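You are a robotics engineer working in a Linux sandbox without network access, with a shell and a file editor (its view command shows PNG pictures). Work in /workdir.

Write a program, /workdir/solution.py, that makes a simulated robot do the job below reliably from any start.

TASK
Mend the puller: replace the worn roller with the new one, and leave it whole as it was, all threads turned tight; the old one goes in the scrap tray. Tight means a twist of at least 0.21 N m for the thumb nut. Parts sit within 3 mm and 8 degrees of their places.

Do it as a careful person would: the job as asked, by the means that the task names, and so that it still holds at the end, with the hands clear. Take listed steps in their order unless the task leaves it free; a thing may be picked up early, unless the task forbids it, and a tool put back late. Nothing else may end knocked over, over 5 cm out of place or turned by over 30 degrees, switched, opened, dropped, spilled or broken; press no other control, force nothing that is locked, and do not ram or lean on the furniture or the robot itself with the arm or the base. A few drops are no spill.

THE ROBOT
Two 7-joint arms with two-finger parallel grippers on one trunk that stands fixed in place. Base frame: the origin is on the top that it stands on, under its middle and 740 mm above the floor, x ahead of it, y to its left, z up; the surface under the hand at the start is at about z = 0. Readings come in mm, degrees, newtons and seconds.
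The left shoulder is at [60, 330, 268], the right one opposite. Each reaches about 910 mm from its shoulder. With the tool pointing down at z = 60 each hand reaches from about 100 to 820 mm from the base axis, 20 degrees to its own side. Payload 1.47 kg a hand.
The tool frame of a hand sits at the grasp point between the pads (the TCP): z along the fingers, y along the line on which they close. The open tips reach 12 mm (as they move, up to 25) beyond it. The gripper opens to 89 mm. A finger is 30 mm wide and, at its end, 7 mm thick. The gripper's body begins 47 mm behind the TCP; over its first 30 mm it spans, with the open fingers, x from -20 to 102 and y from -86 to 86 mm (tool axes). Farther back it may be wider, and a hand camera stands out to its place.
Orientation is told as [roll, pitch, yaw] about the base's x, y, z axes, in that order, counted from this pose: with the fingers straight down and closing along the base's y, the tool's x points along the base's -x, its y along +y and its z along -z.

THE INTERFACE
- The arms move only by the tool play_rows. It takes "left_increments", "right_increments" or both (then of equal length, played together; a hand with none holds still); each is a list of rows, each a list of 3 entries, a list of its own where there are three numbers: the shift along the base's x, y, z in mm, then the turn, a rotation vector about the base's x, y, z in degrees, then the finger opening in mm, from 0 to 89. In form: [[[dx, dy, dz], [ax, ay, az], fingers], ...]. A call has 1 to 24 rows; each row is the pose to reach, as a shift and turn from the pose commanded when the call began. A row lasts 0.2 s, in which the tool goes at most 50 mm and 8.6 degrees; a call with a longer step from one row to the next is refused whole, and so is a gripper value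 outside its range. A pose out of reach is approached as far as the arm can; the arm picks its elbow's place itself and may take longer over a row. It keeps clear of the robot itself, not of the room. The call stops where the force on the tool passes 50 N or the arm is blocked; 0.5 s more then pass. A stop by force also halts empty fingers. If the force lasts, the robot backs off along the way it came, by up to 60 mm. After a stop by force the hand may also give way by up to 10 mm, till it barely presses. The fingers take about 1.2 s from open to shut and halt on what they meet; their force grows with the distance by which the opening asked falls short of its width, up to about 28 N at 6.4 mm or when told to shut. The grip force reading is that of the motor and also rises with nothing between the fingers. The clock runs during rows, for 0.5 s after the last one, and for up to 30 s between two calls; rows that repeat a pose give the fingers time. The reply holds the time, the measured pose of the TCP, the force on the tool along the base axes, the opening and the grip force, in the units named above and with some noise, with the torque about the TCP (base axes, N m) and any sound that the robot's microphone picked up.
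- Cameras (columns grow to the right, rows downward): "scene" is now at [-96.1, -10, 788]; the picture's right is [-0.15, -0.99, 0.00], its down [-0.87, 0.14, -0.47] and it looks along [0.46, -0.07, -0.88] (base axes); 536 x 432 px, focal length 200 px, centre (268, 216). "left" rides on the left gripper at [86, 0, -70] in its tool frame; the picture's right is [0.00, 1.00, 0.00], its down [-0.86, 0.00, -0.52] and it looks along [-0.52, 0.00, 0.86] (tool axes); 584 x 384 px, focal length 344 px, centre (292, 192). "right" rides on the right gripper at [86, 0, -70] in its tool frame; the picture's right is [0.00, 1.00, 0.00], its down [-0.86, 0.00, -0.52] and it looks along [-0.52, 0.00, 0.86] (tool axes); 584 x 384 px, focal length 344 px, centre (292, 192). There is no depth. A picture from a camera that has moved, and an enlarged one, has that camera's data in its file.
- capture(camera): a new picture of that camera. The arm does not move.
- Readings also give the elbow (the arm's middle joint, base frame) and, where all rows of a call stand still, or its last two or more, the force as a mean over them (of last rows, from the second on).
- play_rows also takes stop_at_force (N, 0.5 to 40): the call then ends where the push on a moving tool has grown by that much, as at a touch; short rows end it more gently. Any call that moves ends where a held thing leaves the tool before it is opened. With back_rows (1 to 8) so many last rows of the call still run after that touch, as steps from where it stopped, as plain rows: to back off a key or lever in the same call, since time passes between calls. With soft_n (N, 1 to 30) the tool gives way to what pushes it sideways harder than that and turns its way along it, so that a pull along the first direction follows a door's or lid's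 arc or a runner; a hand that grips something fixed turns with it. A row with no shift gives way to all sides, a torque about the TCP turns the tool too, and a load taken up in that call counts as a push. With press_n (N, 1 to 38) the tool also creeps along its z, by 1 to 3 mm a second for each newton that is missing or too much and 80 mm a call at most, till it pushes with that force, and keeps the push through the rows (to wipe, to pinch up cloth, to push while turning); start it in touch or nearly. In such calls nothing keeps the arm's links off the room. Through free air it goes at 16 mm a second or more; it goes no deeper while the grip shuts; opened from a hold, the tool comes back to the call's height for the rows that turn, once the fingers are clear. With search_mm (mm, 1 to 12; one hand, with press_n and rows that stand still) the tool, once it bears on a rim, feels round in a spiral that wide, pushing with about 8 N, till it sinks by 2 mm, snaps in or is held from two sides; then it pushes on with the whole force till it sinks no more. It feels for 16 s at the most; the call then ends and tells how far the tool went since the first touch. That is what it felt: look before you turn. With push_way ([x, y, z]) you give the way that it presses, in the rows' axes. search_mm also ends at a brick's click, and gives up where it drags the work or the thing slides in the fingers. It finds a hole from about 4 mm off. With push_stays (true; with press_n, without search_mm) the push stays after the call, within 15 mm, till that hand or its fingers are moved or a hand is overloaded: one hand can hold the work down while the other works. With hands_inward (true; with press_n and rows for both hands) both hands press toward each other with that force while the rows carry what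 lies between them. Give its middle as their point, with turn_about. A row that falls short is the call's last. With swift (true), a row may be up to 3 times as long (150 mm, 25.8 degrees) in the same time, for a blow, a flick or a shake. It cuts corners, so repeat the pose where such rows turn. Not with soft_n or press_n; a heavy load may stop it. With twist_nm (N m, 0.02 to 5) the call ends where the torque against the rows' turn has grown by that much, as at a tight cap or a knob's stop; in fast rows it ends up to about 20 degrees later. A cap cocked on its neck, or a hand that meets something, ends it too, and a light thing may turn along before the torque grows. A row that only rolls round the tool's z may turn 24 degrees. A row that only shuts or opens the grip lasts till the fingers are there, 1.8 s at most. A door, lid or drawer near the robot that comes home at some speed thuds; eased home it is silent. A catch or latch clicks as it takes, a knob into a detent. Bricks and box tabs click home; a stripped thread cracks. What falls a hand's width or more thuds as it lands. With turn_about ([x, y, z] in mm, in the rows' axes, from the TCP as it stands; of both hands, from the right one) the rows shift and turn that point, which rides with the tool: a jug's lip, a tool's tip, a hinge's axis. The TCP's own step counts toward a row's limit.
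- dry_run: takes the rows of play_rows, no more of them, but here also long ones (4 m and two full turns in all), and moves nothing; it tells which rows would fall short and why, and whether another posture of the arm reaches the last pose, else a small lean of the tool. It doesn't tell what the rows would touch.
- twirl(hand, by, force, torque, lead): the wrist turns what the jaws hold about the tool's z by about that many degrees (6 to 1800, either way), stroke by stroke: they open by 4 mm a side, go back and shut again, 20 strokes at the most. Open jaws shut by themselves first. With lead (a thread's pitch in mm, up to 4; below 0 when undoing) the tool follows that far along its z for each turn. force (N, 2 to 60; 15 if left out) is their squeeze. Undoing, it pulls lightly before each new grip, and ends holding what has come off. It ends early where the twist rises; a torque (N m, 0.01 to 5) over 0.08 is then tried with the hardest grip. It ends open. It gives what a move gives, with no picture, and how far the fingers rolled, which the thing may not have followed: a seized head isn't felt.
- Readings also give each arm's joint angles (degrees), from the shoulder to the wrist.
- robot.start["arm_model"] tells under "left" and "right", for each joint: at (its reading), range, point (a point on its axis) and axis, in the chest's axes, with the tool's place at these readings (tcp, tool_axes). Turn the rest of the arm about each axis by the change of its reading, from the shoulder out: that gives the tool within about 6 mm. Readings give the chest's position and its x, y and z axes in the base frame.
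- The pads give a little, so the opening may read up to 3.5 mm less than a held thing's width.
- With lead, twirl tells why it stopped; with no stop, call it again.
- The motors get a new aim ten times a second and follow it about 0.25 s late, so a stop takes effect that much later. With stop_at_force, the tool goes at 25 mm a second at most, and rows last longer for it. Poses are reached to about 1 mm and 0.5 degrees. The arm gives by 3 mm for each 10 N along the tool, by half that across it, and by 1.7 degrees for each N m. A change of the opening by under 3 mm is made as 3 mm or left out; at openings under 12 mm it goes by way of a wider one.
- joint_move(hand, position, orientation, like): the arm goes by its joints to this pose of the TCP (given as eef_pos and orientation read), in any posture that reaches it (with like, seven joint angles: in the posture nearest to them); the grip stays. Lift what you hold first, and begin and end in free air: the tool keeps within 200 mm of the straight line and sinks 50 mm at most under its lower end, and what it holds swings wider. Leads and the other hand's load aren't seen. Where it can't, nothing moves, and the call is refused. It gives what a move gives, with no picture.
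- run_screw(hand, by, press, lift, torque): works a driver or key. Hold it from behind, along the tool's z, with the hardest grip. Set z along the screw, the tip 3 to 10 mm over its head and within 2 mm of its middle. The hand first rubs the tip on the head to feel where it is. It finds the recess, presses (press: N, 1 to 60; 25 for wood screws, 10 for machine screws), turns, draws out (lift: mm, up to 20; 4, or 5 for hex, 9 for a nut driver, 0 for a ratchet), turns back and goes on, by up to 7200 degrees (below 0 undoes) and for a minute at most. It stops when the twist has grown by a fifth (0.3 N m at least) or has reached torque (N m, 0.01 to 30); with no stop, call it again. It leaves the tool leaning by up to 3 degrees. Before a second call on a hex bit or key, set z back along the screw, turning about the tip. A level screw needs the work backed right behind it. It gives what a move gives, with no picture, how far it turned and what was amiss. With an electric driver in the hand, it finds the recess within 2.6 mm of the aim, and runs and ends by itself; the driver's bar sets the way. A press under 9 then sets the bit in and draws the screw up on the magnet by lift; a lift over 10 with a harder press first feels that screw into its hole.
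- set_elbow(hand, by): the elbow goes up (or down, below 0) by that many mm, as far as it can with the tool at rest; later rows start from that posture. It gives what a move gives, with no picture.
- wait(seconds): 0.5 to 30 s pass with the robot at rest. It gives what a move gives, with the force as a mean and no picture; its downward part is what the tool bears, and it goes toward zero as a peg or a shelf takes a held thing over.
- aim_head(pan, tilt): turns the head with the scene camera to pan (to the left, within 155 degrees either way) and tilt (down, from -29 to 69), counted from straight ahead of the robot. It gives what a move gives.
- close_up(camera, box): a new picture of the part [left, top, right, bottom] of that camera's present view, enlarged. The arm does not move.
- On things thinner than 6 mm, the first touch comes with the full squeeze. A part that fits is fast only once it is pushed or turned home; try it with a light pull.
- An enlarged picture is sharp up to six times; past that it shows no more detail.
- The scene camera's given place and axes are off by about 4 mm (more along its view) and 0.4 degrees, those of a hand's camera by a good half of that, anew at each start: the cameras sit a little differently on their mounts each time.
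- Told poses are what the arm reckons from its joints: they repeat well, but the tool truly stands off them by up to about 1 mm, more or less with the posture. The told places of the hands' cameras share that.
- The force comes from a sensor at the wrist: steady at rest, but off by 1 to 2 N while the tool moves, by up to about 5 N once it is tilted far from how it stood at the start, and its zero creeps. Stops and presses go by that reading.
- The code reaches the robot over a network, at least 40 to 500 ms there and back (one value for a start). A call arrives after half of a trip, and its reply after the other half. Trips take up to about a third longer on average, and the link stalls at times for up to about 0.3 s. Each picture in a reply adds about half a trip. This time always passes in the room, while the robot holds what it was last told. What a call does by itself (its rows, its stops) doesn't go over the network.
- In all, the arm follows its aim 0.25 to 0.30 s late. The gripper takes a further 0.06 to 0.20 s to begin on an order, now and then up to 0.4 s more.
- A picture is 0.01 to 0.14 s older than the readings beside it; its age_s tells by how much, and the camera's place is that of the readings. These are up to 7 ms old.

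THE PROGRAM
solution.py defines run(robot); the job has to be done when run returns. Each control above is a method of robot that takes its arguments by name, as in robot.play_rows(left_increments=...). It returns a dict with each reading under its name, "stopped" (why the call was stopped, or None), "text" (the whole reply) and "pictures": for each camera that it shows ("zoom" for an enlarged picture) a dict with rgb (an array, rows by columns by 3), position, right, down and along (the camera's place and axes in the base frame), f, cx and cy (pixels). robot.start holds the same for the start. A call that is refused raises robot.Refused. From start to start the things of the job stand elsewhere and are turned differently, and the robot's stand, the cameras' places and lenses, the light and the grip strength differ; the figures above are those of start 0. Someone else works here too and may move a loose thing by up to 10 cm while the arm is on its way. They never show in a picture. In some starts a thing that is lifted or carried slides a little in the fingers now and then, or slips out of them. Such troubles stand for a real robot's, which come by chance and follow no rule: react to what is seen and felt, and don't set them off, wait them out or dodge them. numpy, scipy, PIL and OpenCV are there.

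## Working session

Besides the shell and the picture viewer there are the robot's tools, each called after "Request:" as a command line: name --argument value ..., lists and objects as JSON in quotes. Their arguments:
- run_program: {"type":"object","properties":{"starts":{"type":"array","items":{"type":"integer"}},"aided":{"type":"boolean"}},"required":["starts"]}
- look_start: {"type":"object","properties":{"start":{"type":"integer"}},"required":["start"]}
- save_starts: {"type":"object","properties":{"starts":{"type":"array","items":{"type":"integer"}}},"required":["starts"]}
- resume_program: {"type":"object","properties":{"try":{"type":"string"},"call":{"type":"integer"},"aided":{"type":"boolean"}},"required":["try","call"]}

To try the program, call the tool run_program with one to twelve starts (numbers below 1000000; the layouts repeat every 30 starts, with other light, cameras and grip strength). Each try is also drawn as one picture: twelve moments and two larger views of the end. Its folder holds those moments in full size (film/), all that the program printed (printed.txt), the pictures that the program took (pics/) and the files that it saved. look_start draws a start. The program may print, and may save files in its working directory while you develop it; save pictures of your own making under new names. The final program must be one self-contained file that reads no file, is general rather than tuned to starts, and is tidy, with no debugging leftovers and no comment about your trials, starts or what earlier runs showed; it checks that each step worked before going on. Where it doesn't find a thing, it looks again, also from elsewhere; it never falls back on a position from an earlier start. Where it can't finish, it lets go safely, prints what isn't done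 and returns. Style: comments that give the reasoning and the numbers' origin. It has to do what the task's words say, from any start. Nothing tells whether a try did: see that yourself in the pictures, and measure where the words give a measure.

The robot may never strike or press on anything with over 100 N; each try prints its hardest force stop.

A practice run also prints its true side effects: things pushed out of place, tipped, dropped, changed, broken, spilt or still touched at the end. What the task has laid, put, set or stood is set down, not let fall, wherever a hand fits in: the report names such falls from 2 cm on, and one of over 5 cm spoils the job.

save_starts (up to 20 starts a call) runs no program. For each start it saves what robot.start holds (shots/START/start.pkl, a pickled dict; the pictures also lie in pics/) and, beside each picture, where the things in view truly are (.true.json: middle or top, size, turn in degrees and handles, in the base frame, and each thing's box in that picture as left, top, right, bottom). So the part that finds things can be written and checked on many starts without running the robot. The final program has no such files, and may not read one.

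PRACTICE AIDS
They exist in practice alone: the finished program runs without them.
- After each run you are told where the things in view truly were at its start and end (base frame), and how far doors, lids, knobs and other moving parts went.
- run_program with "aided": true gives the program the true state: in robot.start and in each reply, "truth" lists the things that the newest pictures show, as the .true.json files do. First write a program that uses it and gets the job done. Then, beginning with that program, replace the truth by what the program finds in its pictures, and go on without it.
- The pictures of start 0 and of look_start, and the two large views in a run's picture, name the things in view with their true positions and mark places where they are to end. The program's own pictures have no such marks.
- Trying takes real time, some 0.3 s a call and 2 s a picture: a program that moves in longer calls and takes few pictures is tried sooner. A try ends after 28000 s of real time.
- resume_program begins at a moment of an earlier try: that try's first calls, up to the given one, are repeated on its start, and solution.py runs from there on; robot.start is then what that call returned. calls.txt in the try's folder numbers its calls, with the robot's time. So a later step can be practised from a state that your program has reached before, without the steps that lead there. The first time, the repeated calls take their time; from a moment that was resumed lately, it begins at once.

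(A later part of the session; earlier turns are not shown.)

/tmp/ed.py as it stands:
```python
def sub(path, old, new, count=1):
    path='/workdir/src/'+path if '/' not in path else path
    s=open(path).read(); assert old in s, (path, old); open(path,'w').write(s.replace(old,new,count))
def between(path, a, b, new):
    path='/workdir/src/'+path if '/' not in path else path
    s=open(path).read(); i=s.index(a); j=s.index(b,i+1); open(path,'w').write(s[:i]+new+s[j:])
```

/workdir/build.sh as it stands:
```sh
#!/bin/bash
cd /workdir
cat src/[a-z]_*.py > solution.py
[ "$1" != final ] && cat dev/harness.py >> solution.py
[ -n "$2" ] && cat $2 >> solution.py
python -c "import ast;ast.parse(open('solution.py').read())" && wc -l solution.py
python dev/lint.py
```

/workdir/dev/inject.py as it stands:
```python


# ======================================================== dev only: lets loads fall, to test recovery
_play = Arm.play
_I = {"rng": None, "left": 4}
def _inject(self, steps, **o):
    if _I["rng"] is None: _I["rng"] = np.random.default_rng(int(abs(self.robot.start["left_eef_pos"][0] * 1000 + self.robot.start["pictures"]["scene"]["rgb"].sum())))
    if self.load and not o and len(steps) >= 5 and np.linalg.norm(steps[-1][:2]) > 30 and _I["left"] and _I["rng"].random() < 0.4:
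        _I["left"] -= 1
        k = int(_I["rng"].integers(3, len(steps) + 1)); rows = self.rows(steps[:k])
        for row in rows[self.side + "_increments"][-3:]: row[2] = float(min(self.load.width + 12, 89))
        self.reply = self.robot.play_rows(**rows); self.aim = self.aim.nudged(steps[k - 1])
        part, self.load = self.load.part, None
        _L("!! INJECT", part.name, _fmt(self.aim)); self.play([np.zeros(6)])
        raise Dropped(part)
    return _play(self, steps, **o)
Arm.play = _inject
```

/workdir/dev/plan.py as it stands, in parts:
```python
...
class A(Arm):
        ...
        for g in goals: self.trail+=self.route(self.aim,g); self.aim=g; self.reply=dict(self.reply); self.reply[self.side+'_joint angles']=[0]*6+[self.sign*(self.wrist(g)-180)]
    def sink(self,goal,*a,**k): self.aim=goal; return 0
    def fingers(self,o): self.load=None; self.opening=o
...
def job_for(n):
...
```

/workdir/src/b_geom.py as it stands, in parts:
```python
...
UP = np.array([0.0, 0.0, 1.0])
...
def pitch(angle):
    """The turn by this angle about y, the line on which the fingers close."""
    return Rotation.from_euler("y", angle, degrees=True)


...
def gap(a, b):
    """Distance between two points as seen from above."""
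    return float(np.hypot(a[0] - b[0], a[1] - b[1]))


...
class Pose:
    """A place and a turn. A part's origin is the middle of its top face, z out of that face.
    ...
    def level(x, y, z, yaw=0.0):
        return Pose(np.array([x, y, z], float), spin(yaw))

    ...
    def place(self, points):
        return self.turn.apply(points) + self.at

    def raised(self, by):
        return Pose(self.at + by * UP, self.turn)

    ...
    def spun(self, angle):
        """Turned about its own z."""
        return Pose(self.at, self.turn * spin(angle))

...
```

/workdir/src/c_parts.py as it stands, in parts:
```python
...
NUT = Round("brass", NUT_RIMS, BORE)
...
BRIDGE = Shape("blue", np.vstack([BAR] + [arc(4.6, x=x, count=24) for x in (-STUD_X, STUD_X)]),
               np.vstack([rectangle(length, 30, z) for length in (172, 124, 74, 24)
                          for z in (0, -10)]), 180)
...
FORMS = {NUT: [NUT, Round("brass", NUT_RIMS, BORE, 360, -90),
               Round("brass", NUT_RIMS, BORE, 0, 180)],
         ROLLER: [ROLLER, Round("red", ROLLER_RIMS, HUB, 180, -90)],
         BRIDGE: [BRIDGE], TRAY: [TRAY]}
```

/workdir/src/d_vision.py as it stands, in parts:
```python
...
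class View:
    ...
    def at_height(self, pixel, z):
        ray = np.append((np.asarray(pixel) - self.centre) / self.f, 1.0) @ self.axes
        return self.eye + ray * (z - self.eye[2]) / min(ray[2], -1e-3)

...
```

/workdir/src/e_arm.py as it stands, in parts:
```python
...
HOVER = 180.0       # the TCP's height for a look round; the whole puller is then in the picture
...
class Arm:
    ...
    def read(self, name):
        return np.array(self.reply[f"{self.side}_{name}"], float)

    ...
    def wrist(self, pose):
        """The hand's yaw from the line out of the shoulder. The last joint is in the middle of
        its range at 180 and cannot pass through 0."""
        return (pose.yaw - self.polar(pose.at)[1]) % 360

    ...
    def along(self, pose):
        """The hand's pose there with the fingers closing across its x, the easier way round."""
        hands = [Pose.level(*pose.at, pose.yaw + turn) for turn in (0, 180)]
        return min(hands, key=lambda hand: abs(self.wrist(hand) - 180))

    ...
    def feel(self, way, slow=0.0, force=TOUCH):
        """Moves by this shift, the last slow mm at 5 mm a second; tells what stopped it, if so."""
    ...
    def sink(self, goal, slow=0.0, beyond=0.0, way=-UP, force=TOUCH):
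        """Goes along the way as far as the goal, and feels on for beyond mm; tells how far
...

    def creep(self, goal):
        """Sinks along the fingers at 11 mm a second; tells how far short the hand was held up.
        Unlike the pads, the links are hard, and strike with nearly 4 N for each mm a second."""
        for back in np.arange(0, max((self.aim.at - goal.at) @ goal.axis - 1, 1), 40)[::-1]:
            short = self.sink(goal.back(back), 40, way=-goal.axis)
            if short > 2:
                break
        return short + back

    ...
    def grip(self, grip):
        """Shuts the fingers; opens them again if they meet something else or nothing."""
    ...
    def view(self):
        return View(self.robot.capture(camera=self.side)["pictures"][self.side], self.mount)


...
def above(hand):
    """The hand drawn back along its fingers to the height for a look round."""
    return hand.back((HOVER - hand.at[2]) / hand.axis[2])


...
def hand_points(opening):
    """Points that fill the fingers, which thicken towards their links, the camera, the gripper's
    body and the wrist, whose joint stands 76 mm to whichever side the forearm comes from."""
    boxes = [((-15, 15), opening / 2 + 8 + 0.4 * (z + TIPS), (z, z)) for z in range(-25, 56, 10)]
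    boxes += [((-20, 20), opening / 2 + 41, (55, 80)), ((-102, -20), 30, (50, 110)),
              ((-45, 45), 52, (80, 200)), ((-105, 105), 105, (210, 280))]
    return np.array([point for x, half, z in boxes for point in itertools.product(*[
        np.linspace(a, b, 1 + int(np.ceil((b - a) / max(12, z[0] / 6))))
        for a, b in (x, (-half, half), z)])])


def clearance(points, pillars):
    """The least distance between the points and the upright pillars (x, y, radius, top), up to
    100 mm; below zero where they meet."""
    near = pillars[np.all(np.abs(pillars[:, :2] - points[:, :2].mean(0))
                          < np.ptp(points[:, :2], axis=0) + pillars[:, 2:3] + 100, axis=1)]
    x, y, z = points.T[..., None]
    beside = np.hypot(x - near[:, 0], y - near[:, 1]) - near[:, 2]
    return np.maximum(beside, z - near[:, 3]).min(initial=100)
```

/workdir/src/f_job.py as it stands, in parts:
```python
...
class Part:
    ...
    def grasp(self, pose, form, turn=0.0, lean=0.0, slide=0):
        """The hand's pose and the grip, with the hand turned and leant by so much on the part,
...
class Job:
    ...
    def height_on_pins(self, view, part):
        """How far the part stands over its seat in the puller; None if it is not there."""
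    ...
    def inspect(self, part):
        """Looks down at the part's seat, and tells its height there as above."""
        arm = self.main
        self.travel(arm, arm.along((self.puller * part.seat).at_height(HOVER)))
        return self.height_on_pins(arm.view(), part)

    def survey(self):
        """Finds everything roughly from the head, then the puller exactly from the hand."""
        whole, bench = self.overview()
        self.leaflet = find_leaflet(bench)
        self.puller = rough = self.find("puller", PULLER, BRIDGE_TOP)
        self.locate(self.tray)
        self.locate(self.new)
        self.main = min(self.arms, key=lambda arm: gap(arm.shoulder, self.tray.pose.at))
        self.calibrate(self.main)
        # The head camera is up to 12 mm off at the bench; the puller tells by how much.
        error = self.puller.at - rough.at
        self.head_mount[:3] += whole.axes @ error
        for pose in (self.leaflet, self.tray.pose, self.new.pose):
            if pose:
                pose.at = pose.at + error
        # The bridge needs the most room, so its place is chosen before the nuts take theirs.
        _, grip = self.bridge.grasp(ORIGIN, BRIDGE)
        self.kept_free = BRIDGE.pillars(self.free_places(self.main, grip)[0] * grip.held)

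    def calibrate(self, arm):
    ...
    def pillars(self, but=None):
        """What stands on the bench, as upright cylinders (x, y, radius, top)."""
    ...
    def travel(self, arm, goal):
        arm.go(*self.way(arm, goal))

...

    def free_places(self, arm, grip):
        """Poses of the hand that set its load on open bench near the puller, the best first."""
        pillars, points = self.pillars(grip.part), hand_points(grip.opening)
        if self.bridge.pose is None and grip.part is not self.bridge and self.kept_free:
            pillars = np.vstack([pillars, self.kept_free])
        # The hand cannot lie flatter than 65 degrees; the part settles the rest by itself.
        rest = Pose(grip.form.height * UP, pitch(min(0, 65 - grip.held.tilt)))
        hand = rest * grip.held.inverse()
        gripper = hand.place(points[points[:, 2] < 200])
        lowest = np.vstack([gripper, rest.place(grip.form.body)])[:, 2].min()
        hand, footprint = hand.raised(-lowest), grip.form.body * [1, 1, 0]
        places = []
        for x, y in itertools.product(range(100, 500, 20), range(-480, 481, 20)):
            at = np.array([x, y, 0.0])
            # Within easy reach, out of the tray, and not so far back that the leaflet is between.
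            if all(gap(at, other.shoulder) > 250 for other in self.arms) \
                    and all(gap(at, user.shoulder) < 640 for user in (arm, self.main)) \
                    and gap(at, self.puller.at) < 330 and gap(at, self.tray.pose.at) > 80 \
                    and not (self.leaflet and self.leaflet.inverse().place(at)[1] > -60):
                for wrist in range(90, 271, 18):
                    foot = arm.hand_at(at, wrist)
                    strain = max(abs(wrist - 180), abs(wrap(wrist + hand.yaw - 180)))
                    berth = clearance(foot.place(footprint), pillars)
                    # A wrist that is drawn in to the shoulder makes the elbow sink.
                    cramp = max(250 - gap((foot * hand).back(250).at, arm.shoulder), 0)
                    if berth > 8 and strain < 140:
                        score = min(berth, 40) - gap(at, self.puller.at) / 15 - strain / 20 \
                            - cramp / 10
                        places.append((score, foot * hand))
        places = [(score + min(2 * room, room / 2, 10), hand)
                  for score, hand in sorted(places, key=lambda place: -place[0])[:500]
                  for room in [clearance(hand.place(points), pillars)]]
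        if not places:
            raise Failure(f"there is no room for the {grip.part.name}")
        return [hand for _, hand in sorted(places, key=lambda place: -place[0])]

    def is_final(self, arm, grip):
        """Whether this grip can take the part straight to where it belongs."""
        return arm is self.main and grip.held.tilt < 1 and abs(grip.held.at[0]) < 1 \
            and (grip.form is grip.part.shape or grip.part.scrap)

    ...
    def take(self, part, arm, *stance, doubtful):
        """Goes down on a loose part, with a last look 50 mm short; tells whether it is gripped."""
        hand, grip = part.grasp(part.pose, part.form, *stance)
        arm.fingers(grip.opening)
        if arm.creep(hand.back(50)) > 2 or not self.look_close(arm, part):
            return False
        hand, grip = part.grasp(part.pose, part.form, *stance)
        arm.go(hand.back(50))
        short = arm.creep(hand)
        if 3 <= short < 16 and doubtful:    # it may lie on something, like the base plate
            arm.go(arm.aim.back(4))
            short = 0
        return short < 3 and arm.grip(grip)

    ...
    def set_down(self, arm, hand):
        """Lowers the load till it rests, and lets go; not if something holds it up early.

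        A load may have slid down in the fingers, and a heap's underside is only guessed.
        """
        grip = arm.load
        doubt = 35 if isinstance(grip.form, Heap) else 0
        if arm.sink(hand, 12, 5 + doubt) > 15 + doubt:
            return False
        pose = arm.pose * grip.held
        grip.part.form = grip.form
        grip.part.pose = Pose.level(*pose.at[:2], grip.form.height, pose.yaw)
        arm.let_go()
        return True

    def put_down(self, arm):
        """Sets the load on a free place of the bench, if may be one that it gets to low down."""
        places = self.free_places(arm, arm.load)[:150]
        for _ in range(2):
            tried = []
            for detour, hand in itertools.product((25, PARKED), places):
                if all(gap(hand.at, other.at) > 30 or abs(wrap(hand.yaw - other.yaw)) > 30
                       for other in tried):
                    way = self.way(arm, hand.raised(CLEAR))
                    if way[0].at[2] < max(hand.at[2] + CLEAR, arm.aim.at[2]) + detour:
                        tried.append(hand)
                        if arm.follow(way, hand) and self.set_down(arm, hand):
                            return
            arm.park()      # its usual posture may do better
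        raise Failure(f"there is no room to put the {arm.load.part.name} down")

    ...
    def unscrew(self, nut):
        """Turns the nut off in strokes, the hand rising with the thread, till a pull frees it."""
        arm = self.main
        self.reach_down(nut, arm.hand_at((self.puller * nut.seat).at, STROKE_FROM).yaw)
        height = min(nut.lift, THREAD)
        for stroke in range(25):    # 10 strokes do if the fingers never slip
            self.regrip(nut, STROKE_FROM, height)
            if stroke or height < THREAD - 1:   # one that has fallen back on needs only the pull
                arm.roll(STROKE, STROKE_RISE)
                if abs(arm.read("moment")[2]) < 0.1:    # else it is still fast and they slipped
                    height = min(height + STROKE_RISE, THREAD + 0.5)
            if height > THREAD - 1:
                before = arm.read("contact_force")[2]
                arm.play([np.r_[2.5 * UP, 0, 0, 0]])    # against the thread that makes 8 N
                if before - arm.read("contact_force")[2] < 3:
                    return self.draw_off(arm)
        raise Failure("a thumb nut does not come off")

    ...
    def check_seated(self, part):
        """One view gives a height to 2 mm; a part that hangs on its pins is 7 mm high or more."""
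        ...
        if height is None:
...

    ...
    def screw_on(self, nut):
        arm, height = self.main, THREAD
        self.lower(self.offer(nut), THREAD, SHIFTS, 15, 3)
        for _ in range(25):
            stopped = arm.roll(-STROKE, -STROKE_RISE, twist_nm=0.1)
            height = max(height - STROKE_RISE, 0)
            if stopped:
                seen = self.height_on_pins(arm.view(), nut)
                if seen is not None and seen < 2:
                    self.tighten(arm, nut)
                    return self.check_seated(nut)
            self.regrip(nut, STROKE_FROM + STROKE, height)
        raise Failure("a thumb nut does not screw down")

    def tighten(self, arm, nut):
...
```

```bash
cd /workdir && cat > /tmp/p1.py <<'E'
exec(open('/tmp/ed.py').read())
sub('e_arm.py','''    def creep(self, goal):
        """Sinks along the fingers at 11 mm a second; tells how far short the hand was held up.
        Unlike the pads, the links are hard, and strike with nearly 4 N for each mm a second."""
        for back in np.arange(0, max((self.aim.at - goal.at) @ goal.axis - 1, 1), 40)[::-1]:
            short = self.sink(goal.back(back), 40, way=-goal.axis)
''','''    def creep(self, goal, axis):
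        """Sinks down the axis at 11 mm a second; tells how far short the hand was held up.
        Unlike the pads, the links are hard, and strike with 4 to 5 N for each mm a second."""
        for back in np.arange(0, max((self.aim.at - goal.at) @ axis - 1, 1), 40)[::-1]:
            short = self.sink(Pose(goal.at + back * axis, goal.turn), 40, way=-axis)
''')
sub('e_arm.py','((-105, 105), 105, (210, 280))','((-105, 130), 105, (210, 280))')
sub('f_job.py','arm.creep(hand.back(50)) > 2','arm.creep(hand.back(50), hand.axis) > 2')
sub('f_job.py','short = arm.creep(hand)','short = arm.creep(hand, hand.axis)')
sub('f_job.py','''        if arm.sink(hand, 12, 5 + doubt) > 15 + doubt:
''','''        if arm.creep(hand.raised(12), UP) > 3 + doubt or arm.sink(hand, 12, 5 + doubt) > 15 + doubt:
''')
sub('f_job.py','''        """Looks down at the part's seat, and tells its height there as above."""
        arm = self.main
        self.travel(arm, arm.along((self.puller * part.seat).at_height(HOVER)))
        return self.height_on_pins(arm.view(), part)
''','''        """Looks down at the part's seat, and tells its height there as above. Glare can spoil
        one view, so a part counts as gone only if another side does not show it either."""
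        arm = self.main
        hand = arm.along((self.puller * part.seat).at_height(HOVER))
        for turn in (0, 70 if arm.wrist(hand) < 180 else -70):
            self.travel(arm, hand.spun(turn))
            if self.height_on_pins(arm.view(), part) is not None:
                return part.lift
        return None
''')
sub('f_job.py','''    def free_places(self, arm, grip):
        """Poses of the hand that set its load on open bench near the puller, the best first."""
''','''    def free_places(self, arm, grip, flattest=60):
        """Poses of the hand that set its load on open bench near the puller, the best first.

        The hand tilts by no more than flattest, and the part settles the rest by itself; from
        65 degrees on the wrist would meet the bench.
        """
''')
sub('f_job.py','''        # The hand cannot lie flatter than 65 degrees; the part settles the rest by itself.
        rest = Pose(grip.form.height * UP, pitch(min(0, 65 - grip.held.tilt)))
''','''        rest = Pose(grip.form.height * UP, pitch(min(0, flattest - grip.held.tilt)))
''')
sub('f_job.py','''                    # A wrist that is drawn in to the shoulder makes the elbow sink.
                    cramp = max(250 - gap((foot * hand).back(250).at, arm.shoulder), 0)
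                    if berth > 8 and strain < 140:
                        score = min(berth, 40) - gap(at, self.puller.at) / 15 - strain / 20 \\
                            - cramp / 10
''','''                    # A wrist that is drawn in to the shoulder makes the elbow sink, and a hand
                    # that is tilted into line with the forearm makes the wrist's joints whirl.
                    cramp = max(250 - gap((foot * hand).back(250).at, arm.shoulder), 0)
                    if berth > 8 and strain < 140:
                        score = min(berth, 40) - gap(at, self.puller.at) / 15 - cramp / 10 \\
                            - abs(strain - hand.tilt) / 20
''')
between('f_job.py','        places = [(score + min(2 * room','    def is_final','''        roomy = []
        for score, hand in sorted(places, key=lambda place: -place[0]):
            room = clearance(hand.place(points), pillars)
            if room > 3:
                roomy.append((score + min(room / 2, 10), hand))
            if len(roomy) == 200:
                break
        return [hand for _, hand in sorted(roomy, key=lambda place: -place[0])]

''')
sub('f_job.py','''        self.kept_free = BRIDGE.pillars(self.free_places(self.main, grip)[0] * grip.held)
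''','''        for hand in self.free_places(self.main, grip)[:1]:
            self.kept_free = BRIDGE.pillars(hand * grip.held)
''')
sub('f_job.py','''        places = self.free_places(arm, arm.load)[:150]
        for _ in range(2):
            tried = []
''','''        for flattest in (60, 60, 45):
            places, tried = self.free_places(arm, arm.load, flattest), []
''')
sub('f_job.py','''                if before - arm.read("contact_force")[2] < 3:
''','''                if before - arm.read("contact_force")[2] < 3 and not arm.feel(4 * UP):
''')
sub('f_job.py','''                    self.tighten(arm, nut)
                    return self.check_seated(nut)
''','''                    return self.tighten(arm, nut)
''')
E
cat /tmp/ed.py; python /tmp/p1.py && ./build.sh dev && sed -n 30,80p dev/plan.py
```

```text
def sub(path, old, new, count=1):
    path='/workdir/src/'+path if '/' not in path else path
    s=open(path).read(); assert old in s, (path, old); open(path,'w').write(s.replace(old,new,count))
def between(path, a, b, new):
    path='/workdir/src/'+path if '/' not in path else path
    s=open(path).read(); i=s.index(a); j=s.index(b,i+1); open(path,'w').write(s[:i]+new+s[j:])
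1656 solution.py
def P(p): return (int((520-p[1])*0.4),int((680-p[0])*0.4))
def show(j,txt):
    im=np.full((290,416,3),255,np.uint8)
    for x,y,r,top in j.pillars(): cv2.circle(im,P((x,y)),int(r*0.4),(int(200-top*0.6),)*3,-1)
    for p in j.main.trail: cv2.circle(im,P(p.at),1,(255,0,0) if p.at[2]>185 else (0,0,255),-1)
    for i,t in enumerate(txt): cv2.putText(im,t,(3,14+14*i),0,0.42,(0,120,0),1)
    return im
if __name__=='__main__':
    ims=[]
    for n in (map(int,sys.argv[1:]) if sys.argv[1:] else range(30)):
        j=job_for(n); arm=j.main; txt=[str(n)]; t0=time.time()
        for part in j.nuts+[j.bridge]:
            seat=j.puller*part.seat
            h=arm.hand_at(seat.at,STROKE_FROM+STROKE) if part.shape is NUT else arm.along(seat)
            hand,grip=part.grasp(h,part.shape); arm.go(hand.at_height(149)); arm.trail=[] if part is j.nuts[0] else arm.trail
            arm.load=grip; arm.opening=0
            try: j.put_down(arm)
            except Failure as e: txt.append('FAIL'); continue
            pil=j.pillars(part); hand=arm.aim.at_height(27)
            txt[0]+=' | %d %d'%(clearance(np.array(part.form.pillars(part.pose))[:,:3]*[1,1,0],pil)-6,clearance(hand.place(hand_points(50)),pil))
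        g=[]
        for part in [j.new,j.bridge]+j.nuts:
            try: t=list(arm.trail); a,turn,lean,slide=j.approach(part,[]); arm.trail=t; g.append('%s%d%s'%(a.side[0],lean,'s' if slide else ''))
            except Failure as e: g.append('X')
            keep=part.pose; part.pose=None; part.keep=keep
        for part in [j.new,j.bridge]+j.nuts: part.pose=part.keep
        txt.append(' '.join(g)); print(txt,'%.1fs'%(time.time()-t0)); ims.append(show(j,txt))
    grid(ims,5 if len(ims)>12 else 4,'/tmp/m.png')
```

```bash
cd /workdir && sed -i 's/    def sink(self,goal,\*a,\*\*k): self.aim=goal; return 0/&\n    def creep(self,goal,*a,**k): self.aim=goal; return 0/' dev/plan.py && python dev/plan.py | cut -c1-100 && cat > /tmp/q.py <<'E'
import sys; sys.argv=sys.argv[:1]
src=open('/workdir/dev/plan.py').read().split("if __name__")[0]; exec(src)
for n in range(0,30,2):
    j=job_for(n); nut=j.nuts[0]; out=[]; t0=time.time()
    for lean in (0,-45):
        hand,grip=nut.grasp(Pose.level(200,0,30.4),FORMS[NUT][1],0,lean)
        for arm in j.arms:
            p=j.free_places(arm,grip); out.append('%d(%.0f %.0f w%.0f)'%(len(p),*p[0].at[:2],arm.wrist(p[0])) if p else '0')
    print(n,j.puller.at[:2],out,'%.1f'%(time.time()-t0))
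E
python /tmp/q.py
```

```text
['0 | 61 18 | 65 20 | 40 21', 'r0 r0 r0 r0'] 9.6s
['1 | 61 22 | 56 21 | 41 20', 'r0 r0 r0 r0'] 9.4s
['2 | 82 21 | 85 17 | 46 17', 'r0 r0 r0 r0'] 10.7s
['3 | 70 14 | 41 21 | 36 13', 'r0 r0 r0 r0'] 17.0s
['4 | 61 12 | 49 19 | 48 20', 'r0 r0 r0 r0'] 11.6s
['5 | 51 15 | 51 14 | 48 32', 'r0 r0 r0 r0'] 13.6s
['6 | 61 24 | 53 24 | 42 29', 'r0 r0 r0 r0'] 10.4s
['7 | 52 17 | 41 3 | 32 21', 'r0 r0 r0 r0'] 17.2s
['8 | 71 21 | 56 22 | 42 29', 'r0 r0 r0 r0'] 10.4s
['9 | 55 18 | 59 20 | 44 27', 'r0 r0 r0 r0'] 12.2s
['10 | 51 16 | 51 10 | 54 30', 'r0 r0 r0 r0'] 11.6s
['11 | 59 21 | 61 12 | 51 20', 'r0 r0 r0 r0'] 12.5s
['12 | 51 21 | 62 20 | 40 18', 'r0 r0 r0 r0'] 10.9s
['13 | 61 21 | 56 21 | 40 18', 'r0 r0 r0 r0'] 11.5s
['14 | 51 19 | 59 21 | 44 26', 'r0 r0 r0 r0'] 10.4s
['15 | 57 40 | 49 11 | 50 18', 'r0 r0 r0 r0'] 17.1s
['16 | 57 20 | 50 4 | 41 25', 'r0 r0 r0 r0'] 13.7s
['17 | 71 20 | 51 19 | 42 29', 'r0 r0 r0 r0'] 10.3s
['18 | 61 24 | 61 5 | 37 16', 'r0 r0 r0 r0'] 15.7s
['19 | 51 15 | 48 38 | 43 17', 'r0 r0 r0 r0'] 16.4s
['20 | 61 19 | 56 21 | 41 21', 'r0 r0 r0 r0'] 11.7s
['21 | 53 16 | 85 22 | 42 17', 'r0 r0 r0 r0'] 10.1s
['22 | 55 18 | 52 11 | 39 15', 'r0 r0 r0 r0'] 13.2s
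['23 | 61 19 | 56 21 | 46 19', 'r0 r0 r0 r0'] 10.8s
['24 | 51 18 | 51 11 | 45 21', 'r0 r0 r0 r0'] 11.8s
['25 | 65 26 | 85 22 | 43 18', 'r0 r0 r0 r0'] 10.2s
['26 | 61 18 | 56 27 | 44 19', 'r0 r0 r0 r0'] 11.1s
['27 | 53 17 | 49 18 | 45 29', 'r0 r0 r0 r0'] 13.7s
['28 | 55 18 | 51 15 | 44 27', 'r0 r0 r0 r0'] 13.5s
['29 | 53 41 | 61 5 | 41 18', 'r0 r0 r0 r0'] 14.2s
Still running in the background as job /tmp/bash_jobs.1000/0a3cd856bd1e (pid 10646).
```

```bash
cd /workdir; cat /tmp/bash_jobs.1000/0a3cd856bd1e/rc; tail -16 /tmp/bash_jobs.1000/0a3cd856bd1e/stdout; cat /tmp/bash_jobs.1000/0a3cd856bd1e/stderr | tail
```

```text
0
['29 | 53 41 | 61 5 | 41 18', 'r0 r0 r0 r0'] 14.2s
0 [330.  10.] ['200(440 75 w124)', '48(448 150 w89)', '200(440 55 w125)', '189(436 -54 w217)'] 42.5
2 [330. 110.] ['5(165 -104 w272)', '24(168 -113 w237)', '100(234 -66 w180)', '200(131 69 w236)'] 38.4
4 [230. 110.] ['15(325 254 w87)', '51(385 -94 w254)', '114(325 254 w87)', '200(127 27 w217)'] 38.0
6 [230.  10.] ['134(305 175 w105)', '27(384 -255 w273)', '178(304 174 w105)', '101(111 -91 w237)'] 48.1
8 [280.  60.] ['141(384 135 w106)', '3(408 149 w89)', '200(385 94 w106)', '181(397 -15 w217)'] 51.6
10 [280. -90.] ['134(226 94 w124)', '24(380 -115 w236)', '167(245 94 w124)', '199(399 -135 w236)'] 51.6
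12 [330. -40.] ['200(440 75 w124)', '151(449 91 w88)', '200(440 55 w125)', '200(453 -134 w217)'] 35.8
14 [280.  10.] ['200(386 74 w106)', '35(408 130 w88)', '200(383 15 w124)', '200(397 -15 w217)'] 40.6
16 [280. 110.] ['18(376 235 w124)', '3(145 -103 w123)', '55(376 234 w124)', '73(211 -50 w255)'] 21.2
18 [230.  10.] ['7(319 15 w143)', '2(145 -103 w123)', '9(111 91 w123)', '8(111 -91 w237)'] 22.0
20 [330.  60.] ['104(416 195 w124)', '31(437 25 w217)', '200(439 95 w124)', '200(441 -15 w235)'] 49.7
22 [280.  10.] ['17(165 -104 w272)', '1(145 -103 w123)', '40(161 -85 w161)', '28(191 -111 w255)'] 19.3
24 [280. -40.] ['116(340 135 w124)', '2(382 -55 w236)', '167(356 114 w143)', '93(381 -95 w236)'] 42.8
26 [330.  60.] ['142(440 55 w124)', '19(448 170 w89)', '200(440 75 w124)', '200(438 65 w217)'] 44.2
28 [280.  10.] ['14(181 -85 w161)', '17(382 -55 w236)', '57(161 -85 w161)', '145(381 -75 w236)'] 34.9
```

```bash
cd /workdir && cat > /tmp/p2.py <<'E'
exec(open('/tmp/ed.py').read())
s=open('/workdir/src/e_arm.py').read()
i=s.index('def clearance')
open('/workdir/src/e_arm.py','w').write(s[:i]+'''def clearance(points, pillars):
    """The least distance between the points and the upright pillars (x, y, radius, top), up to
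    40 mm, which is ample; below zero where they meet."""
    middles, reach = pillars[:, :2], pillars[:, 2:3] + 40
    near = pillars[np.all((middles + reach > points[:, :2].min(0))
                          & (middles - reach < points[:, :2].max(0)), axis=1)]
    x, y, z = points[points[:, 2] < near[:, 3].max(initial=0) + 40].T[..., None]
    beside = np.sqrt((x - near[:, 0]) ** 2 + (y - near[:, 1]) ** 2) - near[:, 2]
    return np.maximum(beside, z - near[:, 3]).min(initial=40)
''')
sub('f_job.py','''score = min(berth, 40) - gap(at, self.puller.at) / 15 - cramp / 10 \\
                            - abs(strain - hand.tilt) / 20''','''score = berth - gap(at, self.puller.at) / 15 - cramp / 10 \\
                            - abs(strain - hand.tilt) / 20''')
E
python /tmp/p2.py && ./build.sh dev dev/inject.py && sed -i 's/range(0,30,2)/(0,18)/' /tmp/q.py && time python /tmp/q.py && python dev/plan.py 7 16 && python - <<'E'
exec(open('/workdir/dev/v.py').read())
print(len(hand_points(42.4)))
E
```

```text
1674 solution.py
0 [330.  10.] ['200(440 75 w124)', '48(448 150 w89)', '200(440 55 w125)', '189(436 -54 w217)'] 7.2
18 [230.  10.] ['7(319 15 w143)', '2(145 -103 w123)', '9(111 91 w123)', '8(111 -91 w237)'] 4.3
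['7 | 34 17 | 34 3 | 32 21', 'r0 r0 r0 r0'] 4.3s
['16 | 34 20 | 34 4 | 34 25', 'r0 r0 r0 r0'] 2.8s
1740
real	0m13.048s
user	0m10.920s
sys	0m2.129s
```

Request:
run_program --starts '[9,39,18,22,24,5,16,28,2,13]' --aided true

```text
start 9: the program ran to its end; ended at 1329 s after 650 calls; force stops 0; side effects: none; picture: runs/030_start9/film.png
truly, at the start (base frame, mm): knurled roller middle [280.0, -13.0, 52.0], turned -90.0 degrees; new roller middle [222.0, 196.0, 30.0], turned 32.0 degrees; bearing bridge middle [280.0, 10.0, 89.0], turned -90.0 degrees; thumb nut middle [280.0, 82.0, 102.0], turned -90.0 degrees; thumb nut middle [280.0, -62.0, 102.0], turned -90.0 degrees; worn roller middle [280.0, 33.0, 52.0], turned -90.0 degrees; scrap tray top [310.0, -260.0, 4.0], turned -94.0 degrees; film puller leaflet middle [507.0, 53.0, 133.0], turned -95.0 degrees; scrap tray middle [310.0, -260.0, 20.0], turned -94.0 degrees
truly, at the end (base frame, mm): knurled roller middle [280.0, -13.0, 52.0], turned -90.0 degrees; new roller middle [280.0, 33.0, 52.0], turned -29.0 degrees; bearing bridge middle [280.0, 9.0, 89.0], turned -90.0 degrees; thumb nut middle [280.0, 82.0, 102.0], turned 8.0 degrees; thumb nut middle [280.0, -62.0, 102.0], turned -155.0 degrees; worn roller middle [308.0, -262.0, 34.0], turned -94.0 degrees; scrap tray top [310.0, -260.0, 4.0], turned -94.0 degrees; hinge rod middle [199.0, 1039.0, 19.0], turned -90.0 degrees; hinge rod middle [233.0, 1039.0, 19.0], turned -90.0 degrees; rod rest middle [250.0, 1045.0, 10.0], turned -90.0 degrees
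The puller is mended.
t=1329 calls=650

start 39: the program ran to its end; ended at 1073 s after 597 calls; force stops 0; side effects: none; picture: runs/030_start39/film.png
truly, at the start (base frame, mm): knurled roller middle [280.0, -13.0, 52.0], turned -90.0 degrees; new roller middle [222.0, 196.0, 30.0], turned 32.0 degrees; bearing bridge middle [280.0, 10.0, 89.0], turned -90.0 degrees; thumb nut middle [280.0, 82.0, 102.0], turned -90.0 degrees; thumb nut middle [280.0, -62.0, 102.0], turned -90.0 degrees; worn roller middle [280.0, 33.0, 52.0], turned -90.0 degrees; scrap tray top [310.0, -260.0, 4.0], turned -94.0 degrees; film puller leaflet middle [507.0, 53.0, 133.0], turned -95.0 degrees; scrap tray middle [310.0, -260.0, 20.0], turned -94.0 degrees
truly, at the end (base frame, mm): knurled roller middle [280.0, -13.0, 52.0], turned -90.0 degrees; new roller middle [280.0, 33.0, 52.0], turned 30.0 degrees; bearing bridge middle [280.0, 10.0, 89.0], turned -90.0 degrees; thumb nut middle [280.0, 82.0, 102.0], turned 62.0 degrees; thumb nut middle [280.0, -62.0, 102.0], turned -9.0 degrees; worn roller middle [308.0, -257.0, 26.0], turned 86.0 degrees; scrap tray top [310.0, -260.0, 4.0], turned -94.0 degrees; hinge rod middle [199.0, 1039.0, 19.0], turned -90.0 degrees; hinge rod middle [233.0, 1039.0, 19.0], turned -90.0 degrees; rod rest middle [250.0, 1045.0, 10.0], turned -90.0 degrees
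The puller is mended.
t=1073 calls=597

start 18: the program ran to its end; ended at 1199 s after 622 calls; force stops 0; side effects: roller worn was dropped, not set down; picture: runs/030_start18/film.png
truly, at the start (base frame, mm): knurled roller middle [230.0, -13.0, 52.0], turned -90.0 degrees; new roller middle [237.0, 185.0, 30.0], turned 34.0 degrees; bearing bridge middle [230.0, 10.0, 89.0], turned -90.0 degrees; thumb nut middle [230.0, 82.0, 102.0], turned -90.0 degrees; thumb nut middle [230.0, -62.0, 102.0], turned -90.0 degrees; worn roller middle [230.0, 33.0, 52.0], turned -90.0 degrees; scrap tray top [260.0, -260.0, 4.0], turned -94.0 degrees; film puller leaflet middle [503.0, 117.0, 133.0], turned -104.0 degrees; scrap tray middle [260.0, -260.0, 20.0], turned -94.0 degrees
truly, at the end (base frame, mm): 
The puller is mended.
t=1199 calls=622

start 22: the program ran to its end; ended at 1524 s after 767 calls; force stops 1, the hardest at 50 N; side effects: none; picture: runs/030_start22/film.png
truly, at the start (base frame, mm): knurled roller middle [280.0, -13.0, 52.0], turned -90.0 degrees; new roller middle [276.0, 210.0, 30.0], turned -101.0 degrees; bearing bridge middle [280.0, 10.0, 89.0], turned -90.0 degrees; thumb nut middle [280.0, 82.0, 102.0], turned -90.0 degrees; thumb nut middle [280.0, -62.0, 102.0], turned -90.0 degrees; worn roller middle [280.0, 33.0, 52.0], turned -90.0 degrees; scrap tray top [310.0, -260.0, 4.0], turned -94.0 degrees; film puller leaflet middle [483.0, 62.0, 133.0], turned -96.0 degrees; scrap tray middle [310.0, -260.0, 20.0], turned -94.0 degrees
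truly, at the end (base frame, mm): knurled roller middle [280.0, -12.0, 52.0], turned -90.0 degrees; new roller middle [280.0, 33.0, 52.0], turned -90.0 degrees; bearing bridge middle [280.0, 10.0, 89.0], turned -90.0 degrees; thumb nut middle [280.0, 82.0, 102.0], turned 13.0 degrees; thumb nut middle [280.0, -62.0, 102.0], turned 35.0 degrees; worn roller middle [313.0, -255.0, 26.0], turned -4.0 degrees; scrap tray top [310.0, -260.0, 4.0], turned -94.0 degrees
The puller is mended.
t=1524 calls=767

start 24: the program ran to its end; ended at 1590 s after 683 calls; force stops 0; side effects: puller nut was dropped, not set down; puller nut was dropped, not set down; roller new was dropped, not set down; picture: runs/030_start24/film.png
truly, at the start (base frame, mm): knurled roller middle [280.0, -63.0, 52.0], turned -90.0 degrees; new roller middle [234.0, 140.0, 30.0], turned 26.0 degrees; bearing bridge middle [280.0, -40.0, 89.0], turned -90.0 degrees; thumb nut middle [280.0, 32.0, 102.0], turned -90.0 degrees; thumb nut middle [280.0, -112.0, 102.0], turned -90.0 degrees; worn roller middle [280.0, -17.0, 52.0], turned -90.0 degrees; scrap tray top [310.0, -310.0, 4.0], turned -94.0 degrees; film puller leaflet middle [541.0, 11.0, 133.0], turned -86.0 degrees; scrap tray middle [310.0, -310.0, 20.0], turned -94.0 degrees
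truly, at the end (base frame, mm): knurled roller middle [280.0, -63.0, 52.0], turned -90.0 degrees; new roller middle [280.0, -18.0, 52.0], turned 151.0 degrees; bearing bridge middle [279.0, -41.0, 89.0], turned -90.0 degrees; thumb nut middle [280.0, 32.0, 102.0], turned -49.0 degrees; thumb nut middle [280.0, -112.0, 102.0], turned 118.0 degrees; worn roller middle [304.0, -313.0, 34.0], turned -95.0 degrees; scrap tray top [309.0, -315.0, 4.0], turned -95.0 degrees
The puller is mended.
t=1590 calls=683

start 5: the program ran to its end; ended at 1324 s after 611 calls; force stops 0; side effects: puller nut was dropped, not set down; puller nut was dropped, not set down; picture: runs/030_start5/film.png
truly, at the start (base frame, mm): knurled roller middle [280.0, -13.0, 52.0], turned -90.0 degrees; new roller middle [147.0, -3.0, 30.0], turned -35.0 degrees; bearing bridge middle [280.0, 10.0, 89.0], turned -90.0 degrees; thumb nut middle [280.0, 82.0, 102.0], turned -90.0 degrees; thumb nut middle [280.0, -62.0, 102.0], turned -90.0 degrees; worn roller middle [280.0, 33.0, 52.0], turned -90.0 degrees; scrap tray top [310.0, -260.0, 4.0], turned -94.0 degrees; scrap tray middle [310.0, -260.0, 20.0], turned -94.0 degrees; film puller leaflet middle [523.0, 17.0, 133.0], turned -81.0 degrees
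truly, at the end (base frame, mm): knurled roller middle [280.0, -13.0, 52.0], turned -90.0 degrees; new roller middle [280.0, 33.0, 52.0], turned 29.0 degrees; bearing bridge middle [280.0, 11.0, 89.0], turned 89.0 degrees; thumb nut middle [280.0, 82.0, 102.0], turned -79.0 degrees; thumb nut middle [280.0, -62.0, 102.0], turned -46.0 degrees; worn roller middle [310.0, -258.0, 34.0], turned -93.0 degrees; scrap tray top [310.0, -260.0, 4.0], turned -94.0 degrees; rod rest middle [250.0, 1045.0, 10.0], turned -90.0 degrees
The puller is mended.
t=1324 calls=611

start 16: the program ran to its end; ended at 1164 s after 622 calls; force stops 0; side effects: none; picture: runs/030_start16/film.png
truly, at the start (base frame, mm): knurled roller middle [280.0, 87.0, 52.0], turned -90.0 degrees; new roller middle [154.0, 236.0, 30.0], turned -115.0 degrees; bearing bridge middle [280.0, 110.0, 89.0], turned -90.0 degrees; thumb nut middle [280.0, 182.0, 102.0], turned -90.0 degrees; thumb nut middle [280.0, 38.0, 102.0], turned -90.0 degrees; worn roller middle [280.0, 133.0, 52.0], turned -90.0 degrees; scrap tray top [310.0, -160.0, 4.0], turned -94.0 degrees; film puller leaflet middle [533.0, 168.0, 133.0], turned -109.0 degrees; scrap tray middle [310.0, -160.0, 20.0], turned -94.0 degrees
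truly, at the end (base frame, mm): knurled roller middle [280.0, 88.0, 52.0], turned -90.0 degrees; new roller middle [280.0, 133.0, 52.0], turned -29.0 degrees; bearing bridge middle [280.0, 110.0, 89.0], turned -90.0 degrees; thumb nut middle [280.0, 182.0, 102.0], turned 38.0 degrees; thumb nut middle [280.0, 38.0, 102.0], turned 0.0 degrees; worn roller middle [310.0, -154.0, 26.0], turned -94.0 degrees; scrap tray top [310.0, -160.0, 4.0], turned -94.0 degrees
The puller is mended.
t=1164 calls=622

start 28: the program ran to its end; ended at 1353 s after 650 calls; force stops 0; side effects: puller nut was dropped, not set down; puller bridge was dropped, not set down; roller new was dropped, not set down; picture: runs/030_start28/film.png
truly, at the start (base frame, mm): knurled roller middle [280.0, -13.0, 52.0], turned -90.0 degrees; new roller middle [345.0, 281.0, 30.0], turned -57.0 degrees; bearing bridge middle [280.0, 10.0, 89.0], turned -90.0 degrees; thumb nut middle [280.0, 82.0, 102.0], turned -90.0 degrees; thumb nut middle [280.0, -62.0, 102.0], turned -90.0 degrees; worn roller middle [280.0, 33.0, 52.0], turned -90.0 degrees; scrap tray top [310.0, -260.0, 4.0], turned -94.0 degrees; film puller leaflet middle [551.0, -45.0, 133.0], turned -73.0 degrees; scrap tray middle [310.0, -260.0, 20.0], turned -94.0 degrees
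truly, at the end (base frame, mm): 
The puller is mended.
t=1353 calls=650

start 2: the program ran to its end; ended at 941 s after 451 calls; force stops 0; side effects: none; picture: runs/030_start2/film.png
truly, at the start (base frame, mm): knurled roller middle [330.0, 87.0, 52.0], turned -90.0 degrees; new roller middle [129.0, 198.0, 30.0], turned 114.0 degrees; bearing bridge middle [330.0, 110.0, 89.0], turned -90.0 degrees; thumb nut middle [330.0, 182.0, 102.0], turned -90.0 degrees; thumb nut middle [330.0, 38.0, 102.0], turned -90.0 degrees; worn roller middle [330.0, 133.0, 52.0], turned -90.0 degrees; scrap tray top [360.0, -160.0, 4.0], turned -94.0 degrees; film puller leaflet middle [574.0, -11.0, 133.0], turned -87.0 degrees; scrap tray middle [360.0, -160.0, 20.0], turned -94.0 degrees
truly, at the end (base frame, mm): knurled roller middle [330.0, 87.0, 52.0], turned -90.0 degrees; new roller middle [330.0, 133.0, 52.0], turned -30.0 degrees; bearing bridge middle [330.0, 111.0, 89.0], turned -90.0 degrees; thumb nut middle [330.0, 182.0, 102.0], turned 15.0 degrees; thumb nut middle [330.0, 38.0, 102.0], turned -3.0 degrees; worn roller middle [357.0, -160.0, 34.0], turned -95.0 degrees; scrap tray top [360.0, -160.0, 4.0], turned -94.0 degrees
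The puller is mended.
t=941 calls=451

start 13: the program ran to its end; ended at 1783 s after 964 calls; force stops 0; side effects: none; picture: runs/030_start13/film.png
truly, at the start (base frame, mm): knurled roller middle [330.0, -63.0, 52.0], turned -90.0 degrees; new roller middle [380.0, 119.0, 30.0], turned 108.0 degrees; bearing bridge middle [330.0, -40.0, 89.0], turned -90.0 degrees; thumb nut middle [330.0, 32.0, 102.0], turned -90.0 degrees; thumb nut middle [330.0, -112.0, 102.0], turned -90.0 degrees; worn roller middle [330.0, -17.0, 52.0], turned -90.0 degrees; scrap tray top [360.0, -310.0, 4.0], turned -94.0 degrees; scrap tray middle [360.0, -310.0, 20.0], turned -94.0 degrees; film puller leaflet middle [620.0, -5.0, 133.0], turned -81.0 degrees
truly, at the end (base frame, mm): knurled roller middle [330.0, -63.0, 52.0], turned -90.0 degrees; new roller middle [330.0, -17.0, 52.0], turned 153.0 degrees; bearing bridge middle [329.0, -40.0, 89.0], turned -90.0 degrees; thumb nut middle [330.0, 32.0, 102.0], turned -99.0 degrees; thumb nut middle [330.0, -112.0, 102.0], turned 155.0 degrees; worn roller middle [359.0, -308.0, 34.0], turned -94.0 degrees; scrap tray top [360.0, -310.0, 4.0], turned -94.0 degrees; hinge rod middle [283.0, 989.0, 19.0], turned -90.0 degrees; rod rest middle [300.0, 995.0, 10.0], turned -90.0 degrees
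The puller is mended.
t=1782 calls=964
```

```bash
cd /workdir && python dev/tilt.py 'runs/030*'; grep -l "leant" runs/030*/log.txt; grep -h "passed its limit" runs/030_start22/log.txt | head -1 | cut -c1-300; for s in 22 13; do echo "== $s"; python dev/ev.py 030_start$s 130 2000| sed -e 's/ | [0-9]* no-take//g' -e 's/ | [0-9]* {[^}]*}//g' | cut -c1-2600; done
```

```text
03028 383 r w87 r428 t60 (157 87) [48 64 167] ok
03024 479 r w87 r505 t60 (361 75) [46 38 155] ok
03028 446 r w88 r447 t60 (165 104) [84 18 157] ok
0309 371 l w105 r249 t45 (113 86) [103 -56 -157] ok
03018 378 r w123 r243 t60 (147 -103) [85 29 174] ok
03028 308 r w123 r243 t60 (147 -103) [-25 141 172] ok
03013 689 r w124 r576 t60 (417 122) [53 17 146] ok
03022 607 r w143 r621 t60 (324 232) [56 39 -41] ok
03028 422 r w180 r404 t60 (174 58) [107 -30 29] ok
03022 661 r w199 r420 t45 (162 78) [-58 133 -150] ok
03022 690 r w217 r402 t60 (127 66) [16 42 -176] ok
0305 467 r w217 r402 t60 (127 66) [28 31 -173] ok
03013 713 r w235 r469 t45 (440 -55) [-44 65 -102] ok
03024 503 r w236 r385 t60 (380 -115) [111 -111 -134] ok
03024 605 r w236 r385 t60 (380 -115) [-10 17 -164] ok
03024 375 r w236 r354 t45 (378 -174) [10 -3 -152] ok
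0302 255 r w237 r243 t60 (167 -112) [96 -122 -102] ok
 267  492.3    play r 18 [19.0, 6.1, -34.6] [0.0, 0.0, 0.0] 72 {'stop_at_force': 4.0} -> [316.9, -100.4, 95.3] [0.2, -29.9, 17.8] F [0.3, 0.2, 0.1] M 0.02 w 72.0 j137 [97, -59, -83] ['stops so far: 1, the hardest at 50 N', 'stopped in row 11 (right hand): the force on the tool passed its limit at 50
== 22
140 put_down | 142 !! INJECT thumb nut <165.20 33.17 149.00 y-95.0 t0.0> | 143 !! go Dropped (thumb nut) | 149 search | 157 examine | 170 examine  (UPSIDE <206.05 -12.50 16.00 y0.3 t0.0>) | 170 lift_off | 176 put_down | 184 lift_off | 190 !! draw_off Dropped (worn roller) | 194 lift_off | 204 !! go Dropped (worn roller) | 209 search | 217 examine | 230 examine  (LYING <351.15 -88.57 44.00 y108.1 t0.0>) | 232 G (right 90 30 0) | 236 G (right 90 30 0) | 247 search | 247 examine | 261 examine  (LYING <351.31 -88.70 44.00 y107.8 t0.0>) | 264 G (right 270 -30 0) | 270 search | 270 examine | 285 examine  (LYING <351.54 -88.84 44.00 y108.1 t0.0>) | 288 G (right 270 -15 0) | 296 pick | 296 put_down | 302 !! INJECT worn roller <344.01 118.24 157.32 y-64.9 t15.0> | 303 !! go Dropped (worn roller) | 309 search | 317 examine | 330 examine  (LYING <356.45 49.38 44.00 y166.2 t0.0>) | 332 G (right 180 0 0) | 335 G (right 180 0 1) | 344 pick | 344 put_down | 348 !! INJECT worn roller <147.85 -49.24 157.01 y-107.2 t0.0> | 349 !! go Dropped (worn roller) | 355 search | 363 examine | 377 examine  (LYING <100.29 -18.74 44.00 y14.5 t0.0>) | 379 G (right 180 -15 0) | 382 G (right 180 -15 0) | 391 pick | 391 put_down | 402 G (right 0 0 0) | 405 G (right 0 0 0) | 413 pick | 427 G (right 240 0 0) | 431 G (right 240 0 0) | 439 pick | 441 !! INJECT new roller <283.75 136.44 174.89 y-97.0 t0.0> | 442 !! go Dropped (new roller) | 448 search | 456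 examine | 469 examine  (ROLLER <292.84 168.12 60.00 y15.6 t0.0>) | 471 G (right 240 0 0) | 475 G (right 240 0 0) | 483 pick | 488 lower | 490 lower | 499 G (right 0 0 0) | 502 G (right 0 0 0) | 511 pick | 515 lower | 523 G (right 0 0 0) | 526 G (right 0 0 0) | 535 pick | 540 lower | 582 tighten | 592 G (right 0 0 0) | 595 G (right 0 0 1) | 603 pick | 603 put_down | 618 G (right 0 30 0) | 619 no-look | 619 search | 619 examine | 638 examine  (UPSIDE <343.36 243.98 16.00 y-154.9 t0.0>) | 648 G (right 180 -45 0) | 658 pick | 658 put_down | 671 G (right 0 0 0) | 676 G (right 0 0 0) | 684 pick | 684 put_down | 698 G (right 300 0 0) | 701 G (right 270 0 0) | 709 pick | 714 lower | 754 tighten
== 13
139 put_down | 141 !! INJECT thumb nut <430.32 -118.29 149.00 y-107.7 t0.0> | 142 !! go Dropped (thumb nut) | 148 search | 166 examine | 178 examine  (NUT <387.20 15.68 16.00 y4.0 t0.0>) | 178 lift_off | 184 put_down | 192 lift_off | 211 G (right 180 0 0) | 215 G (right 180 0 0) | 222 pick | 227 lower | 229 lower | 238 G (right 0 0 0) | 241 G (right 0 0 0) | 250 pick | 256 lower | 264 G (right 0 0 0) | 267 G (right 0 0 0) | 276 pick | 278 !! INJECT thumb nut <346.73 21.71 149.00 y-26.3 t0.0> | 279 !! go Dropped (thumb nut) | 285 search | 309 examine | 325 examine | 348 examine | 389 examine | 416 examine | 432 examine | 445 examine  (Heapbrass <365.65 6.68 36.56 y-145.1 t0.0>) | 447 G (right 330 -15 0) | 448 no-look | 448 search | 448 examine | 485 examine | 501 examine | 525 examine | 566 examine | 593 examine | 609 examine | 622 examine  (Heapbrass <365.93 6.59 36.93 y-147.0 t0.0>) | 624 G (right 330 -15 0) | 636 pick | 636 put_down | 639 !! INJECT thumb nut <232.60 -17.84 160.89 y-125.6 t22.0> | 640 !! go Dropped (thumb nut) | 646 search | 654 examine | 667 examine  (UPSIDE <244.55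 8.75 16.00 y-1.7 t0.0>) | 670 G (right 0 -30 0) | 674 G (right 0 -30 0) | 684 pick | 684 put_down | 697 G (right 90 15 0) | 700 G (right 0 -45 0) | 710 pick | 710 put_down | 721 G (right 0 0 0) | 722 no-look | 722 search | 722 examine | 735 examine  (UPSIDE <440.20 -38.38 16.00 y-92.2 t0.0>) | 738 G (right 0 -15 0) | 746 pick | 746 put_down | 749 !! INJECT thumb nut <428.05 83.55 147.53 y164.4 t45.0> | 750 !! go Dropped (thumb nut) | 756 search | 764 examine | 778 examine  (NUT <488.92 99.53 16.00 y1.3 t0.0>) | 780 G (right 180 60 0) | 783 G (right 180 60 0) | 793 search | 793 examine | 807 examine  (NUT <488.95 99.74 16.00 y4.4 t0.0>) | 809 G (right 0 0 0) | 817 pick | 822 lower | 863 tighten | 872 G (right 180 0 1) | 875 G (right 180 0 1) | 883 pick | 883 put_down | 894 G (right 0 0 0) | 897 G (right 0 0 0) | 905 pick | 910 lower | 951 tighten
```

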